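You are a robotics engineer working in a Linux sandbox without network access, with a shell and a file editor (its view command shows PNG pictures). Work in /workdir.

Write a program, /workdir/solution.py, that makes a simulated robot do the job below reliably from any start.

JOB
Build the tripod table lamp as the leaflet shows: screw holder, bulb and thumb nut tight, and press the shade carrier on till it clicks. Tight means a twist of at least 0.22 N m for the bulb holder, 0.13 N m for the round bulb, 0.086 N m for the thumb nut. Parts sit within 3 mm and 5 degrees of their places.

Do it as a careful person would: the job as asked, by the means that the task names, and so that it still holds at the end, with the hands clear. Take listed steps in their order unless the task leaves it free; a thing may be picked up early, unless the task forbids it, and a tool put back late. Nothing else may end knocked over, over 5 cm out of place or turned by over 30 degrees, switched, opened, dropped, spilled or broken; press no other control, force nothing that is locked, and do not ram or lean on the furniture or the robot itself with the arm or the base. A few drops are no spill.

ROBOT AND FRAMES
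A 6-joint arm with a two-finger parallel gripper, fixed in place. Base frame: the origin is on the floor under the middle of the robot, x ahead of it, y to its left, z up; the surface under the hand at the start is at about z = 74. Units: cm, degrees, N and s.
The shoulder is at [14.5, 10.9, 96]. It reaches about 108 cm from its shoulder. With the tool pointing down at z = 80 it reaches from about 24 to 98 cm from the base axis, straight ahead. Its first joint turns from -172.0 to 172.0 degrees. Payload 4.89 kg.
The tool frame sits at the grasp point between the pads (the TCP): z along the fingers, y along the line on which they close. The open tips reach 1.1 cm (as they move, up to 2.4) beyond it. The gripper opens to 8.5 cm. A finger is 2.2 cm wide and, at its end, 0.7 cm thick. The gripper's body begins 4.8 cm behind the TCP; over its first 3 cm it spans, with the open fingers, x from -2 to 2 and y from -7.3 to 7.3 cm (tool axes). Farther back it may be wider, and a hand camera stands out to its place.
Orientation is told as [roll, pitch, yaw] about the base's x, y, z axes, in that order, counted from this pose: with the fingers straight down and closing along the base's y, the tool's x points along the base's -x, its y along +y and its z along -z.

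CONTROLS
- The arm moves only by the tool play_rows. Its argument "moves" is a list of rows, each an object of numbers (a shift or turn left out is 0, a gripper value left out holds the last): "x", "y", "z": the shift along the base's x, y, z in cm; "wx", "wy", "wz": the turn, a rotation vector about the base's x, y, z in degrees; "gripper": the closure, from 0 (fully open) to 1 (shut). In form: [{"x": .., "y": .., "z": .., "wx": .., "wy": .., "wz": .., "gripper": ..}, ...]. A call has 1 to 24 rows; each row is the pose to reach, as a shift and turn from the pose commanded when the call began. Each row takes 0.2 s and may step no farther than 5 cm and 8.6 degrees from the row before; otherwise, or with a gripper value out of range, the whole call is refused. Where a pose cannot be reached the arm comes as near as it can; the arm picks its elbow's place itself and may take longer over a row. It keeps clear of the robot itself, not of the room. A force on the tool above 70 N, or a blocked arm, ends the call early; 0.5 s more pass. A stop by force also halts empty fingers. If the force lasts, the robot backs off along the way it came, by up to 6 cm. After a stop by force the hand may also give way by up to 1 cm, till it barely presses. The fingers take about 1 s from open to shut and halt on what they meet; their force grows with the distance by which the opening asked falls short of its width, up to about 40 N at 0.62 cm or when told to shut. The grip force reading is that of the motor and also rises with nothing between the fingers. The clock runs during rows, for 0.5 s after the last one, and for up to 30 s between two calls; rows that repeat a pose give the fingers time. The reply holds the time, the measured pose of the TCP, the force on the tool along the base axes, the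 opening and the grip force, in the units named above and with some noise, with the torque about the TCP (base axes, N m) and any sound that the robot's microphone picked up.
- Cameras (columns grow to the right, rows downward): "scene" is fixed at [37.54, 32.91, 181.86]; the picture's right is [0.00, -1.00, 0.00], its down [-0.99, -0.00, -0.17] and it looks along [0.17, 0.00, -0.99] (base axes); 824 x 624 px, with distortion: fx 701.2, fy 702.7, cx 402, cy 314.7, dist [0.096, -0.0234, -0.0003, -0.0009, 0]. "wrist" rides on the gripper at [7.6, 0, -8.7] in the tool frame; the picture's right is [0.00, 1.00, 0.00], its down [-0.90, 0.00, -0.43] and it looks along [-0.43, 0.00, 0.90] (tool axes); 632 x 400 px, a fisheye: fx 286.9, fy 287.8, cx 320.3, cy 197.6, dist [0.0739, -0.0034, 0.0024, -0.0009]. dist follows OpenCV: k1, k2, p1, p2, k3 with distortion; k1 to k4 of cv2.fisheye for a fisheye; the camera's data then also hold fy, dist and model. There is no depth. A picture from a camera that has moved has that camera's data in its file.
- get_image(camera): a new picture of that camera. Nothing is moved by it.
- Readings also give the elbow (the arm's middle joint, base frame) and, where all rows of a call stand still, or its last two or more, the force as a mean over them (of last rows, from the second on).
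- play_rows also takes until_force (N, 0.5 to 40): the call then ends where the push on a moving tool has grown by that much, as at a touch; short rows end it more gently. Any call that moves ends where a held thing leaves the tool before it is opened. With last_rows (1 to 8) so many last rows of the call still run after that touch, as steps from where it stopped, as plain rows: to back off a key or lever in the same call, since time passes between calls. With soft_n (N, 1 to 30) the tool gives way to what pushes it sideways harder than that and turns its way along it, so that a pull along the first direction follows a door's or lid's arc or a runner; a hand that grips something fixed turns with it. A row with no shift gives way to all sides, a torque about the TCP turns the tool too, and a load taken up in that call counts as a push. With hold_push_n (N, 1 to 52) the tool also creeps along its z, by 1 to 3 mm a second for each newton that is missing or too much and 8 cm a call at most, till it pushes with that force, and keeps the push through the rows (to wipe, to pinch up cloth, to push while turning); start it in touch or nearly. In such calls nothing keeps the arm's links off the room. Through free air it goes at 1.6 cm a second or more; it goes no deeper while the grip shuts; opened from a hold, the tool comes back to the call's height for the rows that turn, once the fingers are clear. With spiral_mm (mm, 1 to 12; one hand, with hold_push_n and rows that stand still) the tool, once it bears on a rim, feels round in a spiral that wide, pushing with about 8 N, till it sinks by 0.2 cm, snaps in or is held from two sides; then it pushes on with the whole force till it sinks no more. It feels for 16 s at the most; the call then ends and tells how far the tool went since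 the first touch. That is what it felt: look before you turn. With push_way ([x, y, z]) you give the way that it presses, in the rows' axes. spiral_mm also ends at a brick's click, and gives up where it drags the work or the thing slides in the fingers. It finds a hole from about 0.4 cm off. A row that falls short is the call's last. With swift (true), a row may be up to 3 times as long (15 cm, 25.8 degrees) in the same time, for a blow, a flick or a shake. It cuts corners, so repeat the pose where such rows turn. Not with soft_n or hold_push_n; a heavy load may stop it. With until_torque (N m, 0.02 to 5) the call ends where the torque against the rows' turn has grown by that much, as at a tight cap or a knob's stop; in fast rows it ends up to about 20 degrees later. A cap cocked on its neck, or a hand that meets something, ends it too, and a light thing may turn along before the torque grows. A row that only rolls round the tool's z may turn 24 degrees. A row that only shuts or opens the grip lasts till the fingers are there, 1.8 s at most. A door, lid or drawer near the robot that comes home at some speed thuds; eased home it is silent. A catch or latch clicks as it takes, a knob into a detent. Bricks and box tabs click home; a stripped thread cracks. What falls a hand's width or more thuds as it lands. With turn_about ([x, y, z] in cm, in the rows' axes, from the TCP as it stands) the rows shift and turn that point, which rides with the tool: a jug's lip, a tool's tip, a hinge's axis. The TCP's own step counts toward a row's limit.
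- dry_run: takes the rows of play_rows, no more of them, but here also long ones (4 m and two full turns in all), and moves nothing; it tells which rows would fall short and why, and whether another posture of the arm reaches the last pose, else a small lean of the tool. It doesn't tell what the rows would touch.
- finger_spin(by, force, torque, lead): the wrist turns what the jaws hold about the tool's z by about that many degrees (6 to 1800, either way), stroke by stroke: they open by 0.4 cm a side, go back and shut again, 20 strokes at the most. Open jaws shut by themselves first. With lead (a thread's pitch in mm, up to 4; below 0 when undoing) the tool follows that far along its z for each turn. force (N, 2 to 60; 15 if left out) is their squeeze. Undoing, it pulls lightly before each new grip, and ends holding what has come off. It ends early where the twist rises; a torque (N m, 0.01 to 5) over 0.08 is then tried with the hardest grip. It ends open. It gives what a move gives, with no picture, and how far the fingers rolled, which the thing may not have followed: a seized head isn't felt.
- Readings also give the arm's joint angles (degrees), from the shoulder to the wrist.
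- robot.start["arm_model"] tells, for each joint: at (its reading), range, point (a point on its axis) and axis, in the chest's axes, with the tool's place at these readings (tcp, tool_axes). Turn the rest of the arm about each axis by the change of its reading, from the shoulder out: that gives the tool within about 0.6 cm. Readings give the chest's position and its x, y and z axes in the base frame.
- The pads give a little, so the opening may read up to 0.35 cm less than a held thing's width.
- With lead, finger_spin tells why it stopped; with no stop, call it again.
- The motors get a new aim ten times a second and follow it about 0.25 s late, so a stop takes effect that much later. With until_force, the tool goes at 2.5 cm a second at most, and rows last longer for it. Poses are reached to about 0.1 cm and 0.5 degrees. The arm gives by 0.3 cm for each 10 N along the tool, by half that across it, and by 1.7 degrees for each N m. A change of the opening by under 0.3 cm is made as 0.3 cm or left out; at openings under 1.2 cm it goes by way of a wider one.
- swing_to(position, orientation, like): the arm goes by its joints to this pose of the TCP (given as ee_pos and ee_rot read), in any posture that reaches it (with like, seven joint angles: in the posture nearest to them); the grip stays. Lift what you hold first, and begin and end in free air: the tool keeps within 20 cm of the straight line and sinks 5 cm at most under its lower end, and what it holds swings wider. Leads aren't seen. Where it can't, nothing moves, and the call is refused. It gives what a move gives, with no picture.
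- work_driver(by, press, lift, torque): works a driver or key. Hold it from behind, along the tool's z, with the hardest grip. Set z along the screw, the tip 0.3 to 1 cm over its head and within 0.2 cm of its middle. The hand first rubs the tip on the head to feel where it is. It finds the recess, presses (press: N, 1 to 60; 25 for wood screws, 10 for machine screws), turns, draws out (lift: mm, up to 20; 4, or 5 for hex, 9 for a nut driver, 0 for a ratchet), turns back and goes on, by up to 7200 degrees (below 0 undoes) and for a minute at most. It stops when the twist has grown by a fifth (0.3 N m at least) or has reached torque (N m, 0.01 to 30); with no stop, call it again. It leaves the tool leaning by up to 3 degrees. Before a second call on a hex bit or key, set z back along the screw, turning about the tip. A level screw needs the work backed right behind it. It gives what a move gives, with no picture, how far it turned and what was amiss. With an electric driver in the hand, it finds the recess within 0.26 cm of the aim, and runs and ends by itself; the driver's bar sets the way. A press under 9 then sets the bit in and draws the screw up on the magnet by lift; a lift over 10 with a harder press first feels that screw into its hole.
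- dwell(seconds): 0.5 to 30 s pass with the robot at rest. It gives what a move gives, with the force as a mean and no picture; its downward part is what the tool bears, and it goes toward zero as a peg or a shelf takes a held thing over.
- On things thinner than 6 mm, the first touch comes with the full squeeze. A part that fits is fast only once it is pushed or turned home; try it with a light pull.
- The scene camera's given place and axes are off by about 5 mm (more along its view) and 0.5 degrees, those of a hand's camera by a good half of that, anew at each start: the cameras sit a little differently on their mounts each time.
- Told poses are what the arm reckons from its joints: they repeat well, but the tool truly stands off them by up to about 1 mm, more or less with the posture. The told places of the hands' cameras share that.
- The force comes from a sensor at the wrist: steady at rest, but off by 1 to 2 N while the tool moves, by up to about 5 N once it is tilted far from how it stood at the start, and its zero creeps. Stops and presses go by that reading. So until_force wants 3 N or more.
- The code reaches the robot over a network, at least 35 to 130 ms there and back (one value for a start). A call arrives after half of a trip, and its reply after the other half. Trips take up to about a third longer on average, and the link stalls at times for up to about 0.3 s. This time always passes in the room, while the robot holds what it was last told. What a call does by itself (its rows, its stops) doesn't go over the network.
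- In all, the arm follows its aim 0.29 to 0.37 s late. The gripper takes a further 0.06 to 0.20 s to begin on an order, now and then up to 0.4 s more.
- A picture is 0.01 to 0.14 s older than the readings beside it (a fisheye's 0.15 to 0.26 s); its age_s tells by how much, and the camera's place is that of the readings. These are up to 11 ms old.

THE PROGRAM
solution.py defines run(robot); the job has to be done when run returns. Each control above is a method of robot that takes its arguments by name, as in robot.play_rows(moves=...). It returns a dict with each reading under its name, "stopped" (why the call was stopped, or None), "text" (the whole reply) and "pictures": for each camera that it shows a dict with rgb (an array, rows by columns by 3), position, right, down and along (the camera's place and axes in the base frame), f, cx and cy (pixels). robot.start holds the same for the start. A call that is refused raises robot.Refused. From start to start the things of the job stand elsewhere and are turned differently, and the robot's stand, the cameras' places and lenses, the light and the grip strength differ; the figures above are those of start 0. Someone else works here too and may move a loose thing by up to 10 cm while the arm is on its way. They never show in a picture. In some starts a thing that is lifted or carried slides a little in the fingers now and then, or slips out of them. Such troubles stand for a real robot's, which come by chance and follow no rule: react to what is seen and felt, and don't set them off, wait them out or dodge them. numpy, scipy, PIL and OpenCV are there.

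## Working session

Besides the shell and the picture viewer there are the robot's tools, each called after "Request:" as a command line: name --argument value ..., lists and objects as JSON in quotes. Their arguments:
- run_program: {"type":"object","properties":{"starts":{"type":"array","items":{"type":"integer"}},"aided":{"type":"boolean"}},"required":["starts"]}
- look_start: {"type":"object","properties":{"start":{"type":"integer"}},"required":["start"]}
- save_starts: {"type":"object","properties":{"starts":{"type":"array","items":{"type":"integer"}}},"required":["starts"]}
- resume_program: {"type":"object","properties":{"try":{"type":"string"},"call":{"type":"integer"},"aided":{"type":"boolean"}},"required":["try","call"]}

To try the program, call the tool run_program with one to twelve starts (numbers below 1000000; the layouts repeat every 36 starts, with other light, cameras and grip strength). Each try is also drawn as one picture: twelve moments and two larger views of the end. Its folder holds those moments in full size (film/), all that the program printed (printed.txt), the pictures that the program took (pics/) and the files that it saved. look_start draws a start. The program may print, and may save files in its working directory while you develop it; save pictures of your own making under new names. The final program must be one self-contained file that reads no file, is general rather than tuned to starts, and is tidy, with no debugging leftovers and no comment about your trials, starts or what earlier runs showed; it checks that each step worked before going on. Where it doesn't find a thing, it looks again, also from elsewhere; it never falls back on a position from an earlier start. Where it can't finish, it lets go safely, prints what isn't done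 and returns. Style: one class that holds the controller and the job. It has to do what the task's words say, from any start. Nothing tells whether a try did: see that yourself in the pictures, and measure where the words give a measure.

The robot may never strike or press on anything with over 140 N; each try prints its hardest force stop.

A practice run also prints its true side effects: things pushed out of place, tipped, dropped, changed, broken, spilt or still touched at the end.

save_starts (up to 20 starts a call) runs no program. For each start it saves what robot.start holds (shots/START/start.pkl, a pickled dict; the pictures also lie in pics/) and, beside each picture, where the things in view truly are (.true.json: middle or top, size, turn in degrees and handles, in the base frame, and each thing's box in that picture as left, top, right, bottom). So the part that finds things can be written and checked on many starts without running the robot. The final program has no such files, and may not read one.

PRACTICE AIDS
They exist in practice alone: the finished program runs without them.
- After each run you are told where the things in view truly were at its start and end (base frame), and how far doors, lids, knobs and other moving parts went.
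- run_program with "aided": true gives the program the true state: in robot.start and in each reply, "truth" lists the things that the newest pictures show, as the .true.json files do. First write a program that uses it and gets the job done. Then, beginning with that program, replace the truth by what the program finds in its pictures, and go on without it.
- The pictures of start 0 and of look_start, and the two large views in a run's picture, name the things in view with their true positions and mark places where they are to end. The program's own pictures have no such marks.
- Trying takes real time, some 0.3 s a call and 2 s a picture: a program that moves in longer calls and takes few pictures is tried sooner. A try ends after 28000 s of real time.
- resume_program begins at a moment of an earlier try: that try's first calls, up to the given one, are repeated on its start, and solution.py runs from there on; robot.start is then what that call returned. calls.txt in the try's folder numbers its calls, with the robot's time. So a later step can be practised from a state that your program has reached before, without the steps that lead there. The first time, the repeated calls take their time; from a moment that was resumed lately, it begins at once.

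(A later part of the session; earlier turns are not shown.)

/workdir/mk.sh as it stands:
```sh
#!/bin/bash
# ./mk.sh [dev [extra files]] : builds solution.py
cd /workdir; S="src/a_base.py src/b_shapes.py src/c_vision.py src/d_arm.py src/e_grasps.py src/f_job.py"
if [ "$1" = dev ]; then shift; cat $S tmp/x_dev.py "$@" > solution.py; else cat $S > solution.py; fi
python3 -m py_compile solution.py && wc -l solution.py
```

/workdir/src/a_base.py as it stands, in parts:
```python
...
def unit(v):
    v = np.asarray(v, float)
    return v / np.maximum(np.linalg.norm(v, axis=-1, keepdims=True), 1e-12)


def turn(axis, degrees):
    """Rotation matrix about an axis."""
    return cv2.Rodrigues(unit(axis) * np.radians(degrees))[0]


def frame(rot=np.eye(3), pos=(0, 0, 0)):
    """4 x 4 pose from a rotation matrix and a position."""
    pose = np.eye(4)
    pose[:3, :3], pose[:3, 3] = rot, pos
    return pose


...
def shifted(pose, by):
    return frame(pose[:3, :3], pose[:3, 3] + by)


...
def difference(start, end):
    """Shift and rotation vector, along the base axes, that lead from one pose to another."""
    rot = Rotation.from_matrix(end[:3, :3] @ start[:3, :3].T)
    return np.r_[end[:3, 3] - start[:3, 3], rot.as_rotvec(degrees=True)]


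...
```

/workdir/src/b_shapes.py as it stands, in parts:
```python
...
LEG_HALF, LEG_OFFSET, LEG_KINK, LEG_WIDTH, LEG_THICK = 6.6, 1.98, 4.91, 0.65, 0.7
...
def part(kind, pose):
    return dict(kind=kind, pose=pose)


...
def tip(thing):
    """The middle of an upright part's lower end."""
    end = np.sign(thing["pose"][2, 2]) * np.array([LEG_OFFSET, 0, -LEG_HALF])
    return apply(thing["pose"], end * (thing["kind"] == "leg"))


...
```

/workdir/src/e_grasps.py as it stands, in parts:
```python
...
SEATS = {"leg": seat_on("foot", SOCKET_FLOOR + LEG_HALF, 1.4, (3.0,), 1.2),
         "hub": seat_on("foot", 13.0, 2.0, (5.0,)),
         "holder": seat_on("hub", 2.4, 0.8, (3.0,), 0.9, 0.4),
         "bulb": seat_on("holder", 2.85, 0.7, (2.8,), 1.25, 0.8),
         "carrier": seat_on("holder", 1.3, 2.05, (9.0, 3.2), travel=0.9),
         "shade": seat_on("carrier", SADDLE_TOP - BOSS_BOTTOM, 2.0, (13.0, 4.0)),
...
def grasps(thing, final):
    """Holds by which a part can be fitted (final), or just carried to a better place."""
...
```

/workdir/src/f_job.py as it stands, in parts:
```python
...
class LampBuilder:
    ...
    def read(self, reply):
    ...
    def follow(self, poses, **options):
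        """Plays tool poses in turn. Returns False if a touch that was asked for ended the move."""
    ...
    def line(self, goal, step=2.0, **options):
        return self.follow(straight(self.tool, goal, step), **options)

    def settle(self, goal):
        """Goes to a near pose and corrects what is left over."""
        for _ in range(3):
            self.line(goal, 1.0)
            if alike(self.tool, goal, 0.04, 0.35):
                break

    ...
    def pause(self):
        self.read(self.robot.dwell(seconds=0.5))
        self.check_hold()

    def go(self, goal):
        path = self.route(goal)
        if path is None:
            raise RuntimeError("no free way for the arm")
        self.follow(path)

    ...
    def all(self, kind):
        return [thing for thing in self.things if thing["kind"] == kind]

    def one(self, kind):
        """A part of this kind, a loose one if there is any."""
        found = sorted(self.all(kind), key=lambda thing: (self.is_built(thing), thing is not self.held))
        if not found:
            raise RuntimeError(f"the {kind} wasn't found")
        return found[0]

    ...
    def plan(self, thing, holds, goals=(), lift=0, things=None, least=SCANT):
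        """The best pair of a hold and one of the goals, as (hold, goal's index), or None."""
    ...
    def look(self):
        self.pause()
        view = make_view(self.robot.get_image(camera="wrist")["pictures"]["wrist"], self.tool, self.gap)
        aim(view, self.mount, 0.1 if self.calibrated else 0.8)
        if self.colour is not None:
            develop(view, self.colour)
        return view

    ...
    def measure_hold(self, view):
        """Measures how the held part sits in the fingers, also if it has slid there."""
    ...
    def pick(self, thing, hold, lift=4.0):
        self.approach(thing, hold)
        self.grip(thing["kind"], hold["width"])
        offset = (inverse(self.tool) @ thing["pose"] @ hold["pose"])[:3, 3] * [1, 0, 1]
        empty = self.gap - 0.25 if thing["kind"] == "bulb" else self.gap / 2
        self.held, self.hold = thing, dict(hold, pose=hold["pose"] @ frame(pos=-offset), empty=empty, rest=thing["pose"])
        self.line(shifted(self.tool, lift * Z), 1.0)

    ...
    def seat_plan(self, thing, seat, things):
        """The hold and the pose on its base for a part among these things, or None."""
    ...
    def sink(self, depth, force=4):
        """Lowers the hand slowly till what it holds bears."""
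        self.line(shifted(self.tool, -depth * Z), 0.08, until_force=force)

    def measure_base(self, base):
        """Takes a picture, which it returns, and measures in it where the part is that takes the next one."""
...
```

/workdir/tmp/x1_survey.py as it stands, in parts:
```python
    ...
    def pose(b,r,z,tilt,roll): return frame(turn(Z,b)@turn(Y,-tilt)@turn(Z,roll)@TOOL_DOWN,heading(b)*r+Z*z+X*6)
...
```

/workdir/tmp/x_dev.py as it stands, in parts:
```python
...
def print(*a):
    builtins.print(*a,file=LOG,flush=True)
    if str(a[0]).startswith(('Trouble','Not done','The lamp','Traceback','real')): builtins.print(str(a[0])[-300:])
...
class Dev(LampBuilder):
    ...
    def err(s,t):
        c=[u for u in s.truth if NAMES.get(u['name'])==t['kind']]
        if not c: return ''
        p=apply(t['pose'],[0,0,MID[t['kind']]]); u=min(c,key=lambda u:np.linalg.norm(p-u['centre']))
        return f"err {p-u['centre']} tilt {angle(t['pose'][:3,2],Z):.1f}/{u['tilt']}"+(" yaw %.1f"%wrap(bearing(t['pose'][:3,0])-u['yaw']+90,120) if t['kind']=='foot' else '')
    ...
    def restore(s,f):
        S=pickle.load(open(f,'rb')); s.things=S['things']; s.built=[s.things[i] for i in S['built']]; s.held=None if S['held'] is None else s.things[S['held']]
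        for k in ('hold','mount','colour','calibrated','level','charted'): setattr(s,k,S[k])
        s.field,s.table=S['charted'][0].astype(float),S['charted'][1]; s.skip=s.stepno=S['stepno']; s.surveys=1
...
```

View /workdir/tmp/m.png

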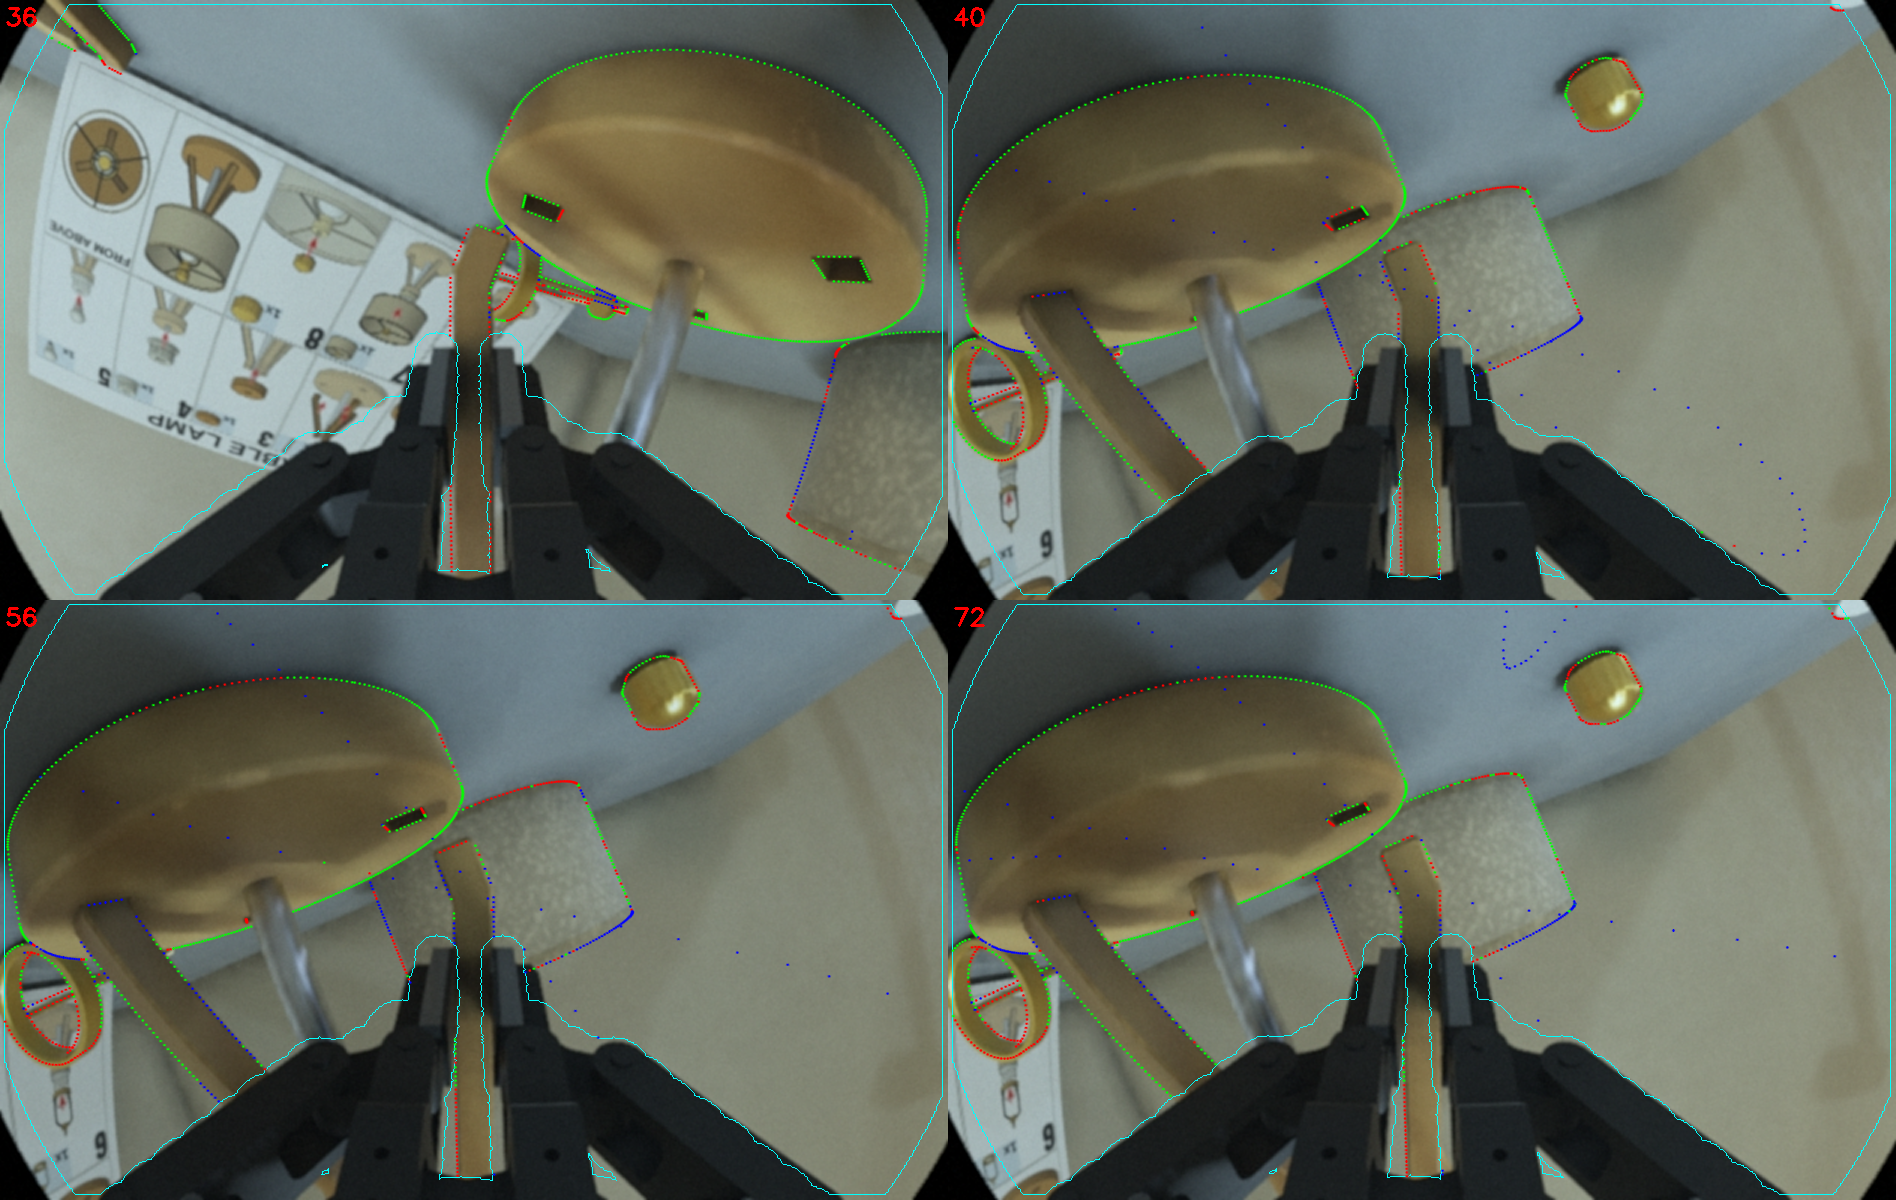

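```bash
cd /workdir
cat > tmp/x5.py <<'E'
def MAIN(d):
    d.restore('/workdir/runs/040_start24/ck_122.pkl')
    legs=d.all('leg'); leg=max(legs,key=lambda l:bool(d.plan(l,grasps(l,True))))
    seat=SEATS['leg']; hold,pose=d.seat_plan(leg,seat,d.things); foot=d.one('foot')
    d.pick(leg,hold); T=16; slope=np.tan(np.radians(T))
    def at(forward,height,tilt,aside=0):
        place=foot['pose']@pose; outward=unit(foot['pose'][:3,:3]@pose[:3,3]*[1,1,0]); tool=place@d.hold['pose']
        ahead=np.cross(Z,outward); ahead=ahead*np.sign(ahead@tool[:3,2]); d.axes=np.array([ahead,outward,Z])
        edge=tip(part('leg',place))+1.4*Z+LEG_THICK*ahead
        return frame(turn(np.cross(Z,ahead),tilt),edge+forward*ahead+height*Z+aside*outward)@frame(pos=-edge)@shifted(tool,1.4*Z)
    def F(name):
        d.pause(); print('   ',name,'F',d.axes@(np.array(d.reply['wrist_force'])-d.f0),'T',d.axes@(np.array(d.reply['ft_torque'])-d.t00),'tip',d.axes@(tip(leg)-tip(part('leg',foot['pose']@pose))-1.4*Z))
    def zero(): d.pause(); d.f0=np.array(d.reply['wrist_force']); d.t00=np.array(d.reply['ft_torque'])
    d.go(at(-.5,3,T,1.2)); d.measure_hold(d.measure_base(foot))
    d.settle(at(-.5,.6,T,1.2)); zero(); F('idle'); F('idle'); d.sink(1.2); rim=d.tool[2,3]-at(-.5,0,T,1.2)[2,3]; F('rim %.2f'%rim)
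    d.line(shifted(d.tool,.6*Z))
    for e,a in ((0,0),(.3,0),(0,0),(-.3,0),(.15,0),(-.25,0),(0,.1),(0,-.1),(0,.18),(0,-.18)):
        print('trial',e,a)
        d.settle(at(e-.5,rim+.4,T,a)); zero(); d.sink(1.2); low=d.tool[2,3]-at(e-.5,0,T,a)[2,3]; F('dip %.2f'%(rim-low))
        if rim-low>.1:
            d.line(at(e-.5,low+.06,T,a))
            for k in (.25,.5,.75,1): d.line(at(e-.5+k,low+.06-k*slope,T,a),.2); F('slide %.2f'%k)
            h=low+.06-slope
            d.line(at(e+.5,h,T/2,a),.2); F('half'); d.line(at(e+.5,h,0,a),.2); F('up')
            d.sink(.6); F('sunk'); h=d.tool[2,3]-at(0,0,0)[2,3]; d.line(at(e,h,0,a),.2); F('back'); d.sink(1.5,6); F('home')
            d.look(); print('      ',d.err(leg),d.err(foot))
        d.line(shifted(d.tool,2.2*Z),.3)
E
./mk.sh dev tmp/x5.py
```

```text
1912 solution.py
```

Request:
resume_program --try "040_start24" --call 122 --aided true

```text
start 24: the program ran to its end; ended at 664 s after 303 calls; force stops 0; side effects: tl leg2 is still touched; picture: runs/041_start24/film.png
truly, at the start (base frame, cm): lamp foot middle [49.1, 76.5, 82.1], turned -20.0 degrees; lamp leg middle [60.4, 65.8, 74.7], turned -32.0 degrees; lamp leg middle [68.6, 61.6, 74.7], turned -42.0 degrees; lamp leg middle [72.2, 54.3, 74.7], turned -42.0 degrees; lamp hub middle [37.8, 65.5, 75.0], turned 11.0 degrees; drum shade middle [30.0, 92.4, 79.3], turned -24.0 degrees; bulb holder middle [44.2, 48.7, 75.8], turned 78.0 degrees; round bulb middle [85.6, 65.6, 75.5], turned -31.0 degrees; shade carrier middle [22.1, 60.7, 75.8], turned 159.0 degrees; thumb nut middle [34.5, 55.2, 75.2], turned -31.0 degrees; block letter middle [67.5, 35.7, 77.4], turned -45.0 degrees; bulb stand middle [64.0, 43.5, 75.0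], turned -45.0 degrees; block letter middle [73.9, 42.1, 77.4], turned -45.0 degrees; block letter middle [73.2, 30.1, 77.4], turned -45.0 degrees; block letter middle [79.5, 36.4, 77.4], turned -45.0 degrees; block letter middle [78.8, 24.4, 77.4], turned -45.0 degrees
truly, at the end (base frame, cm): lamp foot middle [49.7, 68.0, 82.1], turned -40.0 degrees; lamp leg middle [60.4, 65.8, 74.7], turned -32.0 degrees; lamp leg middle [68.6, 61.6, 74.7], turned -42.0 degrees; lamp leg middle [52.7, 69.4, 84.7], turned 177.0 degrees; lamp hub middle [37.8, 65.5, 75.0], turned 11.0 degrees; drum shade middle [30.0, 92.4, 79.3], turned -24.0 degrees; bulb holder middle [44.2, 48.7, 75.8], turned 78.0 degrees; round bulb middle [85.6, 65.6, 75.5], turned -31.0 degrees; shade carrier middle [22.1, 60.7, 75.8], turned 159.0 degrees; lamp leaflet middle [68.2, 88.9, 87.3], turned -45.0 degrees; bulb stand middle [64.0, 43.5, 75.0], turned -45.0 degrees; block letter middle [73.9, 42.1, 77.4], turned -45.0 degrees; block letter middle [67.5, 35.7, 77.4], turned -45.0 degrees; block letter middle [79.5, 36.4, 77.4], turned -45.0 degrees; block letter middle [85.9, 42.8, 77.4], turned -45.0 degrees; block letter middle [73.2, 30.1, 77.4], turned -45.0 degrees
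real 157 s cpu 1 s mem 124 MB
```

```bash
cd /workdir && grep -v "\] sink" runs/041_start24/log.txt | sed 's/  */ /g; s/\[ /[/g; s/ \]/]/g' | cut -c1-150
```

```text
[0 230s] pick leg [72. 54. 75.] cost 0.15 q [24. 57. 75. 157. 67. 140.]
[6 248s] refit leg ['0'] OK 0.91 moved [-0.1 -0.08 0. -0. 0. 0.04] err [-0.05 -0.05 0.03] tilt 90.0/90
[11 256s] held gap 1.2 F [1.3, 0.1, -0.5]
[15 266s] refit foot ['1'] OK 0.93 moved [-0.07 0. 0.03 0. 0. 0.03] err [-0.09 0.02 0.02] tilt 0.0/0 yaw 0.0
[15 266s] hold leg 1 0.48 -> 0.89 (71) in tool [0. 0.07 0.02 0.49 -0.38 0.44] err [-0.08 0.05 0.06] tilt 15.4/164
 idle F [0.53 -0.24 0.1] T [-0.02 -0.07 -0.04] tip [-0.47 1.18 0.78]
 idle F [0.2 0.02 -0.3] T [-0.01 -0. 0.] tip [-0.47 1.18 0.78]
 rim -0.01 F [0.89 -0.7 0.4] T [-0.14 -0.04 -0.11] tip [-0.49 1.17 0.18]
trial 0 0
 dip 0.27 F [1.26 -0.45 0.7] T [-0.12 -0.09 -0.08] tip [-0.37 0.02 -0.09]
 slide 0.25 F [-0.48 2.26 -0.1] T [-0.22 -0.06 -0.09] tip [-0.3 0.02 -0.09]
 slide 0.50 F [-1.67 2.11 0.6] T [-0.22 -0.09 -0.1] tip [0.01 -0.01 -0.15]
 slide 0.75 F [-5.08 1.19 2.5] T [-0.13 -0.32 -0.11] tip [0.03 0. -0.16]
 slide 1.00 F [-6.63 0.69 2.7] T [-0.06 -0.29 -0.04] tip [0.47 0.05 -0.31]
 half F [-4.98 2.81 3.3] T [-0.13 -0.35 0.] tip [0.56 0.06 -0.35]
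 up F [-2.55 3.51 2.8] T [-0.27 -0.24 -0.05] tip [0.58 0.02 -0.58]
 sunk F [-2.95 3.47 0.8] T [-0.28 -0.17 0.] tip [0.6 0.04 -0.74]
 back F [5.66 4.73 0.7] T [-0.27 0.16 0.12] tip [0.41 -0.08 -0.75]
[48 313s] stop, left [-0.02 0.05 -1.13 -0.2 -0.07 -0.12] F [4.7, 6.5, -0.8] T [-0.06, -0.06, 0.28] z 80.98
 home F [4.94 4.04 -1.1] T [-0.17 0.09 0.17] tip [0.36 -0.08 -1.1]
 err [-0.09 -0.11 0.04] tilt 0.6/176 err [-0.09 0.12 0.02] tilt 0.0/0 yaw 1.0
trial 0.3 0
 dip 0.18 F [0.85 -1.2 0.6] T [-0.06 -0.1 -0.1] tip [-0.15 -0.05 0.]
 slide 0.25 F [0.88 -1.4 2.3] T [-0.03 -0.07 -0.07] tip [0.1 -0.04 0.01]
 slide 0.50 F [-0.5 -2.48 3.] T [0.04 -0.09 -0.07] tip [0.26 0.05 0.06]
 slide 0.75 F [-3.56 -2.15 6.4] T [-0.06 -0.16 -0.11] tip [0.44 0.03 0.02]
 slide 1.00 F [-12.37 -3.44 10.9] T [-0.07 -0.1 0.19] tip [0.55 0.06 0.02]
 half F [-2.8 -0.95 14.9] T [-0.22 -0.22 -0.1] tip [1.07 0.08 -0.13]
 up F [0.36 1.96 11.2] T [-0.25 -0.04 0.22] tip [0.94 -0.07 -0.63]
 sunk F [0.24 2.95 1.4] T [-0.31 -0.13 0.13] tip [0.96 -0.07 -0.71]
 back F [7.77 2.37 3.] T [-0.2 0.23 0.21] tip [0.64 -0.11 -0.65]
[76 351s] stop, left [0. 0.02 -1.46 -0.04 0.05 -0.32] F [2.4, 4.7, 1.9] T [-0.08, 0.08, 0.44] z 81.41
 home F [6.53 3.42 1.2] T [-0.16 0.18 0.26] tip [0.58 -0.15 -0.67]
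 err [-0.01 -0.23 0.06] tilt 0.2/169 err [0.01 0.32 0.02] tilt 0.0/0 yaw 2.0
trial 0 0
 dip 0.37 F [0.4 -0.76 0.6] T [-0.02 -0.06 -0.05] tip [-0.47 -0.03 -0.18]
 slide 0.25 F [0.09 0.11 0.2] T [0.03 -0.05 0.01] tip [-0.24 0.08 -0.17]
 slide 0.50 F [-0.39 -0.95 2.7] T [-0.07 -0.01 -0.04] tip [0.01 -0.03 -0.19]
 slide 0.75 F [-1.5 -2.5 5.] T [-0.02 -0.05 -0.06] tip [0.23 -0.03 -0.22]
 slide 1.00 F [-9.73 -5.23 8.9] T [-0.01 0.06 0.28] tip [0.41 -0.05 -0.25]
 half F [-2.52 -3.23 6.5] T [0.05 -0.23 0.04] tip [0.58 -0.04 -0.75]
 up F [0.95 -3.61 5.3] T [0.15 -0.06 0.2] tip [0.7 -0.05 -0.6]
 sunk F [2.25 -2.74 1.9] T [0.14 -0.05 0.18] tip [0.71 -0.05 -0.65]
 back F [8.17 -1.71 1.4] T [0.04 0.27 0.11] tip [0.23 0.05 -0.66]
[104 388s] stop, left [0. 0.01 -1.47 -0.08 0.1 -0.15] F [0.1, 5.5, 1.8] T [-0.04, 0.13, 0.21] z 81.40
 home F [8.12 -2.93 2.2] T [0.14 0.25 0.14] tip [0.22 0.05 -0.69]
 err [-0.07 -0.28 0.02] tilt 0.3/167 err [-0.09 0.62 0.02] tilt 0.0/0 yaw 5.0
trial -0.3 0
 dip 0.73 F [1.1 0.04 2.3] T [-0.04 0.06 0.01] tip [-0.76 0.02 -0.56]
 slide 0.25 F [0.55 2.08 0.] T [-0.21 -0.01 -0.05] tip [-0.58 0. -0.57]
 slide 0.50 F [-0.8 1.61 0.5] T [-0.17 -0.1 -0.06] tip [-0.34 0.01 -0.69]
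 slide 0.75 F [-4.86 1.82 0.5] T [-0.19 -0.17 -0.06] tip [-0.17 0.04 -0.66]
 slide 1.00 F [-10.33 2.05 4.2] T [-0.08 -0.14 0.16] tip [0.04 0. -0.63]
 half F [-5.9 1.29 5.5] T [-0.2 -0.35 -0.12] tip [0.28 0.02 -0.67]
 up F [-1.85 -0.53 10.5] T [-0.25 -0.11 -0.11] tip [0.42 0.02 -0.77]
 sunk F [-0.45 2.87 2.7] T [-0.3 -0.05 -0.12] tip [0.42 -0.01 -0.81]
 back F [8.19 2.22 2.8] T [-0.2 0.32 0.08] tip [0.11 -0.1 -0.77]
[132 427s] stop, left [0. -0.01 -1.48 0.2 0.07 -0.08] F [1.8, 4.3, 1.4] T [0.0, -0.01, 0.16] z 81.30
 home F [6.02 2.66 0.8] T [-0.23 0.31 0.04] tip [0.1 -0.11 -0.78]
 err [-0.01 -0.34 0.05] tilt 0.5/167 err [-0.09 0.72 0.02] tilt 0.0/0 yaw 6.0
trial 0.15 0
 dip 0.56 F [0.36 -1.27 2.8] T [-0.07 0.01 -0.04] tip [-0.25 -0.05 -0.4]
 slide 0.25 F [0.14 -2.8 4.6] T [0.06 -0.12 -0.03] tip [-0.23 0.01 -0.36]
 slide 0.50 F [-9.58 -4.81 6.7] T [0.04 0. 0.32] tip [-0.17 0.02 -0.35]
 slide 0.75 F [-13.8 -2.51 9.6] T [0.12 -0.01 0.45] tip [0.35 0.18 -0.34]
 slide 1.00 F [-13.48 3.07 12.3] T [0.29 0.02 0.57] tip [0.57 0.19 -0.36]
 half F [-3.88 3.65 7.1] T [-0.31 -0.25 -0.08] tip [0.88 0.02 -0.98]
 up F [3.53 4.06 8.2] T [-0.39 0.08 -0.12] tip [1.08 -0.02 -0.75]
 sunk F [4.51 5.9 -0.8] T [-0.3 0.12 -0.03] tip [1.04 -0.04 -0.77]
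 back F [9.29 2.25 2.5] T [-0.15 0.38 0.04] tip [0.51 -0.2 -0.74]
[159 466s] stop, left [0. 0.01 -1.46 -0.04 0.05 0.28] F [1.0, 5.9, 1.5] T [-0.04, 0.02, 0.11] z 81.31
 home F [9.13 1.93 1.1] T [-0.09 0.33 0.01] tip [0.41 -0.18 -0.75]
 err [0.01 -0.43 0.09] tilt 0.5/163 err [0.11 0.42 0.02] tilt 0.0/0 yaw 10.0
trial -0.25 0
 dip 0.75 F [0.76 -0.41 3.6] T [-0.03 -0.14 -0.02] tip [-0.7 0.04 -0.57]
 slide 0.25 F [-0.1 -0.01 2.8] T [-0.08 -0.08 -0.01] tip [-0.5 0.03 -0.54]
 slide 0.50 F [-0.79 -0.1 5.3] T [-0.13 -0.11 -0.02] tip [-0.33 0.03 -0.58]
 slide 0.75 F [-1.14 -0.54 7.3] T [-0.14 -0.2 -0.06] tip [-0.03 0.1 -0.6]
 slide 1.00 F [-7.94 0.63 8.7] T [-0.21 0.04 0.27] tip [0.16 0.04 -0.63]
 half F [-0.11 -0.72 13.9] T [-0.24 -0.09 0.01] tip [0.54 -0.04 -0.59]
 up F [9.54 -1.34 17.] T [-0.13 0.21 -0.06] tip [0.58 -0.14 -0.89]
 sunk F [9.01 0.51 4.6] T [-0.01 0.18 0.1] tip [0.57 -0.15 -0.86]
 back F [11.56 -2.2 6.7] T [-0.04 0.31 -0.03] tip [-0.09 -0.08 -0.82]
[187 505s] stop, left [0.02 0.02 -1.49 -0.35 0.14 0.28] F [0.0, 2.7, 2.2] T [-0.18, 0.0, -0.01] z 81.28
 home F [1.88 -0.57 2.] T [-0.05 -0.1 -0.09] tip [-0.09 -0.09 -0.8]
 err [0.03 -0.61 0.04] tilt 0.5/157 err [-0.09 1.02 0.02] tilt 0.0/0 yaw 13.0
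trial 0 0.1
 dip 0.78 F [-0. -0.81 0.] T [-0.08 -0.01 -0.07] tip [-0.48 0.11 -0.6]
 slide 0.25 F [-2.88 0.45 -0.2] T [0.01 0.02 0.11] tip [-0.31 0.04 -0.55]
 slide 0.50 F [-10.25 -1.06 3.8] T [0.1 0.08 0.36] tip [-0.19 0.13 -0.55]
 slide 0.75 F [-10.94 1.27 5.3] T [0.22 0.07 0.43] tip [0.26 0.21 -0.64]
 slide 1.00 F [-10.96 3.89 5.3] T [0.22 0.14 0.41] tip [0.45 0.2 -0.77]
 half F [-0.69 -0.09 10.5] T [-0.23 -0.08 0.] tip [0.81 -0. -0.67]
 up F [4.18 -2. 13.8] T [-0.03 0.12 -0.03] tip [0.79 -0.08 -0.89]
 sunk F [5.87 -0.99 2.8] T [-0.01 0.2 0.02] tip [0.81 -0.07 -0.89]
 back F [7.52 -3.81 5.2] T [0.05 0.25 0.01] tip [0.01 0.02 -0.83]
[215 544s] stop, left [0.04 0.03 -1.54 -0.28 0.04 -0.07] F [-0.7, 4.6, 1.8] T [-0.08, 0.04, 0.11] z 81.33
 home F [4.66 -4.26 2.2] T [0.06 0.14 -0.03] tip [-0.02 -0.01 -0.78]
 err [0.02 -0.71 0.07] tilt 0.3/155 err [-0.19 0.72 0.02] tilt 0.0/0 yaw 15.0
trial 0 -0.1
 dip 0.86 F [0.37 0.25 0.1] T [0.04 -0.05 0.02] tip [-0.44 -0.07 -0.66]
 slide 0.25 F [-0.53 0.24 0.6] T [0.05 0.02 0.04] tip [-0.23 -0.08 -0.73]
 slide 0.50 F [-2.78 0.46 0.1] T [0.01 0.02 0.13] tip [-0.02 -0.17 -0.71]
 slide 0.75 F [-10.73 -2.83 4.9] T [0.17 0.04 0.4] tip [-0.01 -0.09 -0.66]
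 slide 1.00 F [-8.88 0.11 4.6] T [0.12 0.08 0.36] tip [0.53 0.02 -0.83]
 half F [-0.69 2.33 11.] T [-0.1 -0.13 0.1] tip [0.85 0.04 -0.63]
 up F [3.89 6.83 16.2] T [-0.47 0.03 0.02] tip [0.63 0.06 -0.82]
 sunk F [2.75 7.09 2.7] T [-0.32 0.03 0.04] tip [0.53 0.03 -0.76]
 back F [5.38 6.21 5.5] T [-0.34 0.15 0.05] tip [0.16 -0.15 -0.63]
[243 583s] stop, left [0. 0.04 -1.54 0. 0. 0.1] F [3.6, 2.8, 0.0] T [-0.17, -0.11, 0.15] z 81.53
 home F [1.87 6.07 1.3] T [-0.2 0.04 0.12] tip [0.02 -0.18 -0.56]
 err [-0.03 -0.66 0.09] tilt 0.5/155 err [-0.09 0.12 0.02] tilt 0.0/0 yaw 15.0
trial 0 0.18
 dip 0.79 F [-0.41 0.05 0.1] T [0.03 0.03 0.02] tip [-0.52 0.28 -0.6]
 slide 0.25 F [-0.31 -0.74 0.2] T [-0.06 0.01 -0.06] tip [-0.25 0.26 -0.56]
 slide 0.50 F [-0.55 -0.47 0.2] T [-0.04 0.03 -0.04] tip [-0. 0.18 -0.67]
 slide 0.75 F [-0.48 -0.16 0.1] T [-0.01 0.03 0.01] tip [0.26 0.18 -0.78]
 slide 1.00 F [-0.17 -0.22 0.] T [-0.02 0.01 -0.02] tip [0.59 0.14 -0.89]
 half F [1.75 -1.09 4.6] T [0.03 -0.09 0.05] tip [0.55 0.14 -0.73]
 up F [3.08 -4.56 8.3] T [0.17 -0.01 0.04] tip [0.6 0.05 -0.85]
 sunk F [2.61 -3.2 3.1] T [0.12 0. 0.03] tip [0.61 0.06 -0.84]
 back F [7.2 -4.45 4.6] T [0.19 0.23 0.12] tip [0.2 0.15 -0.75]
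[271 621s] stop, left [0.01 0.06 -1.53 0. 0.16 -0.15] F [-2.1, 4.2, 2.4] T [-0.13, 0.17, 0.2] z 81.37
 home F [3.71 -5.59 4.8] T [0.24 0.08 0.09] tip [0.05 0.13 -0.7]
 err [0.02 -0.71 0.13] tilt 0.1/155 err [-0.29 0.32 0.02] tilt 0.0/0 yaw 17.0
trial 0 -0.18
 dip 0.80 F [1.03 -0.18 0.6] T [0.01 -0.17 -0.04] tip [-0.41 -0.14 -0.61]
 slide 0.25 F [0.34 0.55 0.2] T [0.07 -0.06 0.04] tip [-0.15 -0.19 -0.62]
 slide 0.50 F [0.09 0.11 0.] T [0.02 -0.02 0.] tip [-0.06 -0.23 -0.73]
 slide 0.75 F [-0.25 0.37 0.4] T [0.04 -0.08 0.02] tip [0.28 -0.13 -0.73]
 slide 1.00 F [-5.33 1.56 0.9] T [0.09 0.04 0.24] tip [0.39 -0.17 -0.74]
 half F [0.6 0.07 7.3] T [-0.02 -0.13 0.02] tip [0.7 -0.17 -0.63]
 up F [4.79 0.39 21.] T [-0.12 -0.03 0.11] tip [0.66 -0.16 -0.35]
 sunk F [2.32 -0.02 3.7] T [-0.02 -0.11 0.] tip [0.52 -0.19 -0.38]
 back F [1.98 0.24 3.2] T [0.04 -0.06 0.08] tip [-0.03 -0.17 -0.37]
[299 659s] stop, left [-0.01 0.03 -1.5 -0.11 0.16 -0.07] F [1.1, 1.6, 2.1] T [-0.25, 0.03, 0.17] z 81.75
 home F [1.5 0.89 0.9] T [0.04 -0.15 0.07] tip [-0.06 -0.18 -0.37]
 err [-0.01 -0.71 0.07] tilt 0.5/154 err [-0.29 0.32 0.02] tilt 0.0/0 yaw 17.0
real 157 s cpu 1 s mem 124 MB
```

```bash
cd /workdir && python3 - <<'E'
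s=open('tmp/x5.py').read()
i=s.index("    for e,a in")
s=s[:i]+'''    for e,a,t,soft in ((0,0,0,0),(.3,0,0,0),(-.3,0,0,0),(0,.12,0,0),(0,-.12,0,0),(0,0,0,1),(0,0,6,1),(0,0,-6,1),(0,0,0,0)):
        print('trial',e,a,t,soft)
        d.settle(at(e-.5,rim+.4,T,a)); zero(); d.sink(1.2); low=d.tool[2,3]-at(e-.5,0,T,a)[2,3]; F('dip %.2f'%(rim-low))
        if rim-low>.1:
            d.line(shifted(d.tool,.08*Z)); way=d.axes[0]-slope*Z
            r=d.line(shifted(d.tool,1.3*way),.07,until_force=3); F('wall %s'%r)
            edge=tip(leg)+LEG_THICK*unit(way)
            about=lambda k,base: frame(turn(np.cross(Z,d.axes[0]),k),edge-.05*d.axes[0])@frame(pos=-edge)@base
            base=d.tool
            d.follow([about((t-T)*k/6,base) for k in range(1,7)]); F('up')
            if soft:
                d.read(d.robot.play_rows(moves=[dict(z=0.)]*20,soft_n=2,hold_push_n=7,push_way=[0,0,-1])); F('soft '+str(d.reply['stopped'])); print('   turn',d.axes@difference(base,d.tool)[3:])
                d.read(d.robot.play_rows(moves=[dict(z=0.)]*20,soft_n=2,hold_push_n=7,push_way=[0,0,-1])); F('soft '+str(d.reply['stopped'])); print('   turn',d.axes@difference(base,d.tool)[3:])
            else: d.sink(1.5,7); F('home')
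            d.look(); print('      ',d.err(leg),d.err(foot))
        d.line(shifted(d.tool,2.2*Z),.3)
'''
open('tmp/x5.py','w').write(s)
E
./mk.sh dev tmp/x5.py
```

```text
1917 solution.py
```

Request:
resume_program --try "040_start24" --call 122 --aided true

```text
start 24: the program ran to its end; ended at 515 s after 163 calls; force stops 0; side effects: tl leg2 is still touched; picture: runs/042_start24/film.png
truly, at the start (base frame, cm): lamp foot middle [49.1, 76.5, 82.1], turned -20.0 degrees; lamp leg middle [60.4, 65.8, 74.7], turned -32.0 degrees; lamp leg middle [68.6, 61.6, 74.7], turned -42.0 degrees; lamp leg middle [72.2, 54.3, 74.7], turned -42.0 degrees; lamp hub middle [37.8, 65.5, 75.0], turned 11.0 degrees; drum shade middle [30.0, 92.4, 79.3], turned -24.0 degrees; bulb holder middle [44.2, 48.7, 75.8], turned 78.0 degrees; round bulb middle [85.6, 65.6, 75.5], turned -31.0 degrees; shade carrier middle [22.1, 60.7, 75.8], turned 159.0 degrees; thumb nut middle [34.5, 55.2, 75.2], turned -31.0 degrees; block letter middle [67.5, 35.7, 77.4], turned -45.0 degrees; bulb stand middle [64.0, 43.5, 75.0], turned -45.0 degrees; block letter middle [73.9, 42.1, 77.4], turned -45.0 degrees; block letter middle [73.2, 30.1, 77.4], turned -45.0 degrees; block letter middle [79.5, 36.4, 77.4], turned -45.0 degrees; block letter middle [78.8, 24.4, 77.4], turned -45.0 degrees
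truly, at the end (base frame, cm): lamp foot middle [49.6, 68.1, 82.1], turned -23.0 degrees; lamp leg middle [60.4, 65.8, 74.7], turned -32.0 degrees; lamp leg middle [68.6, 61.6, 74.7], turned -42.0 degrees; lamp leg middle [53.0, 68.0, 84.1], turned -171.0 degrees; lamp hub middle [37.8, 65.5, 75.0], turned 11.0 degrees; drum shade middle [30.0, 92.4, 79.3], turned -24.0 degrees; bulb holder middle [44.2, 48.7, 75.8], turned 78.0 degrees; round bulb middle [85.6, 65.6, 75.5], turned -31.0 degrees; shade carrier middle [22.1, 60.7, 75.8], turned 159.0 degrees; bulb stand middle [64.0, 43.5, 75.0], turned -45.0 degrees; lamp leaflet middle [68.2, 88.9, 87.3], turned -45.0 degrees; block letter middle [73.9, 42.1, 77.4], turned -45.0 degrees; block letter middle [67.5, 35.7, 77.4], turned -45.0 degrees; block letter middle [79.5, 36.4, 77.4], turned -45.0 degrees; block letter middle [85.9, 42.8, 77.4], turned -45.0 degrees; block letter middle [73.2, 30.1, 77.4], turned -45.0 degrees
real 110 s cpu 1 s mem 123 MB
```

```bash
cd /workdir && grep -v "\] sink" runs/042_start24/log.txt | sed 's/  */ /g; s/\[ /[/g; s/ \]/]/g' | cut -c1-150
```

```text
[0 230s] pick leg [72. 54. 75.] cost 0.15 q [24. 57. 75. 157. 67. 140.]
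[6 248s] refit leg ['0'] OK 0.93 moved [-0.09 -0.02 0. 0. -0. -0.03] err [-0.05 -0. 0.03] tilt 90.0/90
[13 259s] held gap 1.2 F [1.3, 0.0, -0.7]
[17 269s] refit foot ['1'] OK 0.93 moved [-0.07 -0.01 0.01 0. 0. -0.01] err [-0.08 0.01 0.] tilt 0.0/0 yaw -0.0
[17 269s] hold leg 1 0.48 -> 0.88 (69) in tool [-0.02 0.07 0.03 0.5 -0.36 0.45] err [-0.11 0.06 0.06] tilt 15.3/164
 idle F [0.16 0.32 0.1] T [0.03 -0.03 0.02] tip [-0.47 1.21 0.72]
 idle F [-0.01 0.1 -0.1] T [0.01 0.01 0.02] tip [-0.47 1.21 0.73]
 rim -0.06 F [0.73 -0.21 0.2] T [-0.07 0.01 -0.04] tip [-0.48 1.21 0.14]
trial 0 0 0 0
 dip 0.23 F [0.11 -0.09 1.4] T [-0.05 -0.05 -0.03] tip [-0.44 0.03 -0.09]
 wall False F [-0.64 0.32 0.7] T [-0.07 -0.08 -0.04] tip [0.06 0.01 -0.18]
 up F [3.34 2.32 2.1] T [-0.1 0.04 0.02] tip [0.09 0.04 -0.38]
 home F [0.17 0.22 1.7] T [-0.03 -0.12 0.05] tip [0.11 0.02 -1.39]
 err [-0.1 0.09 0.01] tilt 0.5/180 err [-0.08 0.01 0.] tilt 0.0/0 yaw -0.0
trial 0.3 0 0 0
 dip 0.30 F [0.52 -0.14 0.4] T [-0.05 0.02 -0.04] tip [-0.2 0.02 -0.16]
 wall False F [-0.37 0.56 -0.1] T [-0.01 0.03 -0.01] tip [0.04 0.02 -0.18]
 up F [1.76 0.42 -0.2] T [-0.04 0.05 0.07] tip [0.09 0.02 -0.37]
 home F [1.24 0.56 1.2] T [-0.01 -0.12 0.05] tip [0.08 0.04 -1.38]
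 err [-0.09 0.09 0.02] tilt 0.3/179 err [-0.08 0.01 0.] tilt 0.0/0 yaw -0.0
trial -0.3 0 0 0
 dip 0.16 F [-0.11 0.89 0.8] T [0.07 0.07 0.09] tip [-0.69 0.04 -0.02]
 wall False F [-0.87 1.3 0.5] T [0.07 0.05 0.1] tip [0.04 0.03 -0.23]
 up F [2.76 1.35 1.] T [0.08 0.06 0.18] tip [0.07 0.02 -0.39]
 home F [0.57 1.08 1.6] T [0.07 -0.1 0.16] tip [0.08 0.08 -1.36]
 err [-0.04 0.02 0.03] tilt 0.8/180 err [-0.08 0.01 0.] tilt 0.0/0 yaw -0.0
trial 0 0.12 0 0
 dip 0.07 F [0.79 -0.71 0.9] T [-0. -0.14 -0.04] tip [-0.46 0.09 0.06]
trial 0 -0.12 0 0
 dip 0.24 F [0.29 0.14 0.7] T [-0.05 -0.01 0.] tip [-0.44 0.01 -0.09]
 wall False F [-0.95 1.19 0.8] T [-0.16 -0.07 -0.07] tip [0.01 0.02 -0.2]
 up F [3.83 4.1 0.9] T [-0.04 0.06 -0.01] tip [0.08 0.02 -0.35]
 home F [2.68 3.65 1.1] T [-0.12 0.01 0.03] tip [0.07 0.02 -1.38]
 err [-0.12 0.06 0.01] tilt 0.3/180 err [-0.08 0.01 0.] tilt 0.0/0 yaw -0.0
trial 0 0 0 1
 dip 0.26 F [0.91 0.01 1.] T [-0.02 -0.07 -0.04] tip [-0.4 0. -0.11]
 wall False F [-0.26 -0.33 0.4] T [-0.01 -0.05 -0.04] tip [0.01 0.02 -0.19]
 up F [2.73 -0.07 1.3] T [-0.03 -0.08 0.02] tip [0.04 0.05 -0.39]
 soft None F [1.24 -1.06 8.4] T [-0.09 0.02 0.02] tip [0.06 0.07 -1.38]
 turn [-0.25 16.46 -0.]
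 soft None F [1.3 -0.75 6.5] T [-0.09 0.01 0.01] tip [0.05 0.08 -1.38]
 turn [-0.2 16.42 -0.03]
 err [-0.02 0.02 0.03] tilt 0.6/180 err [-0.08 0.01 0.] tilt 0.0/0 yaw -0.0
trial 0 0 6 1
 dip 0.22 F [0.09 0.92 0.6] T [0.07 0.04 0.1] tip [-0.49 0.04 -0.09]
 wall False F [-0.68 -0.18 0.6] T [-0.03 -0.06 -0.02] tip [0.01 0.01 -0.2]
 up F [2.74 0.64 1.] T [-0.04 0.03 0.03] tip [0.04 -0.01 -0.31]
 soft None F [0.84 -0.3 5.2] T [-0.03 0.12 0.08] tip [0.01 0.07 -0.97]
 turn [-0.2 10.61 -0.08]
 soft None F [1.02 -0.08 5.4] T [-0.04 0.23 0.1] tip [0.01 0.08 -1.16]
 turn [-0.19 10.82 -0.16]
 err [-0.1 0.1 -0.01] tilt 5.6/174 err [-0.08 0.01 0.] tilt 0.0/0 yaw -0.0
trial 0 0 -6 1
 dip 0.57 F [-0.71 -0.79 5.7] T [0.07 -0.1 0.17] tip [-0.61 0.05 -0.42]
 wall False F [-0.77 -1.1 7.6] T [0.06 -0.14 0.13] tip [-0.56 0.03 -0.36]
 up F [4.59 -0.44 7.9] T [0.05 -0.06 0.16] tip [-0.45 0.01 -0.56]
 soft None F [2.18 -1.34 13.5] T [0.03 -0.11 0.12] tip [-0.46 0.03 -0.69]
 turn [-0.04 22.64 0.12]
 soft None F [1.34 -3.56 13.] T [0.12 -0.32 0.12] tip [-0.42 0.01 -0.76]
 turn [0.22 22.22 0.02]
 err [-0.06 0.14 0.1] tilt 5.8/169 err [-0.18 0.11 0.] tilt 0.0/0 yaw -0.0
trial 0 0 0 0
 dip 0.48 F [-1.73 1. 0.9] T [-0.12 -0.18 -0.18] tip [-0.54 0.04 -0.32]
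 wall False F [0.14 -0.29 1.2] T [-0. -0.06 -0.06] tip [-0.54 0.01 -0.25]
 up F [3.39 0.31 1.5] T [-0.01 0.05 0.06] tip [-0.49 0.02 -0.41]
 home F [4.87 3.02 1.4] T [-0.09 -0.07 0.01] tip [-0.44 -0. -1.09]
 err [-0.15 0.18 0.01] tilt 0.1/175 err [-0.18 0.11 0.] tilt 0.0/0 yaw -1.0
real 110 s cpu 1 s mem 123 MB
```

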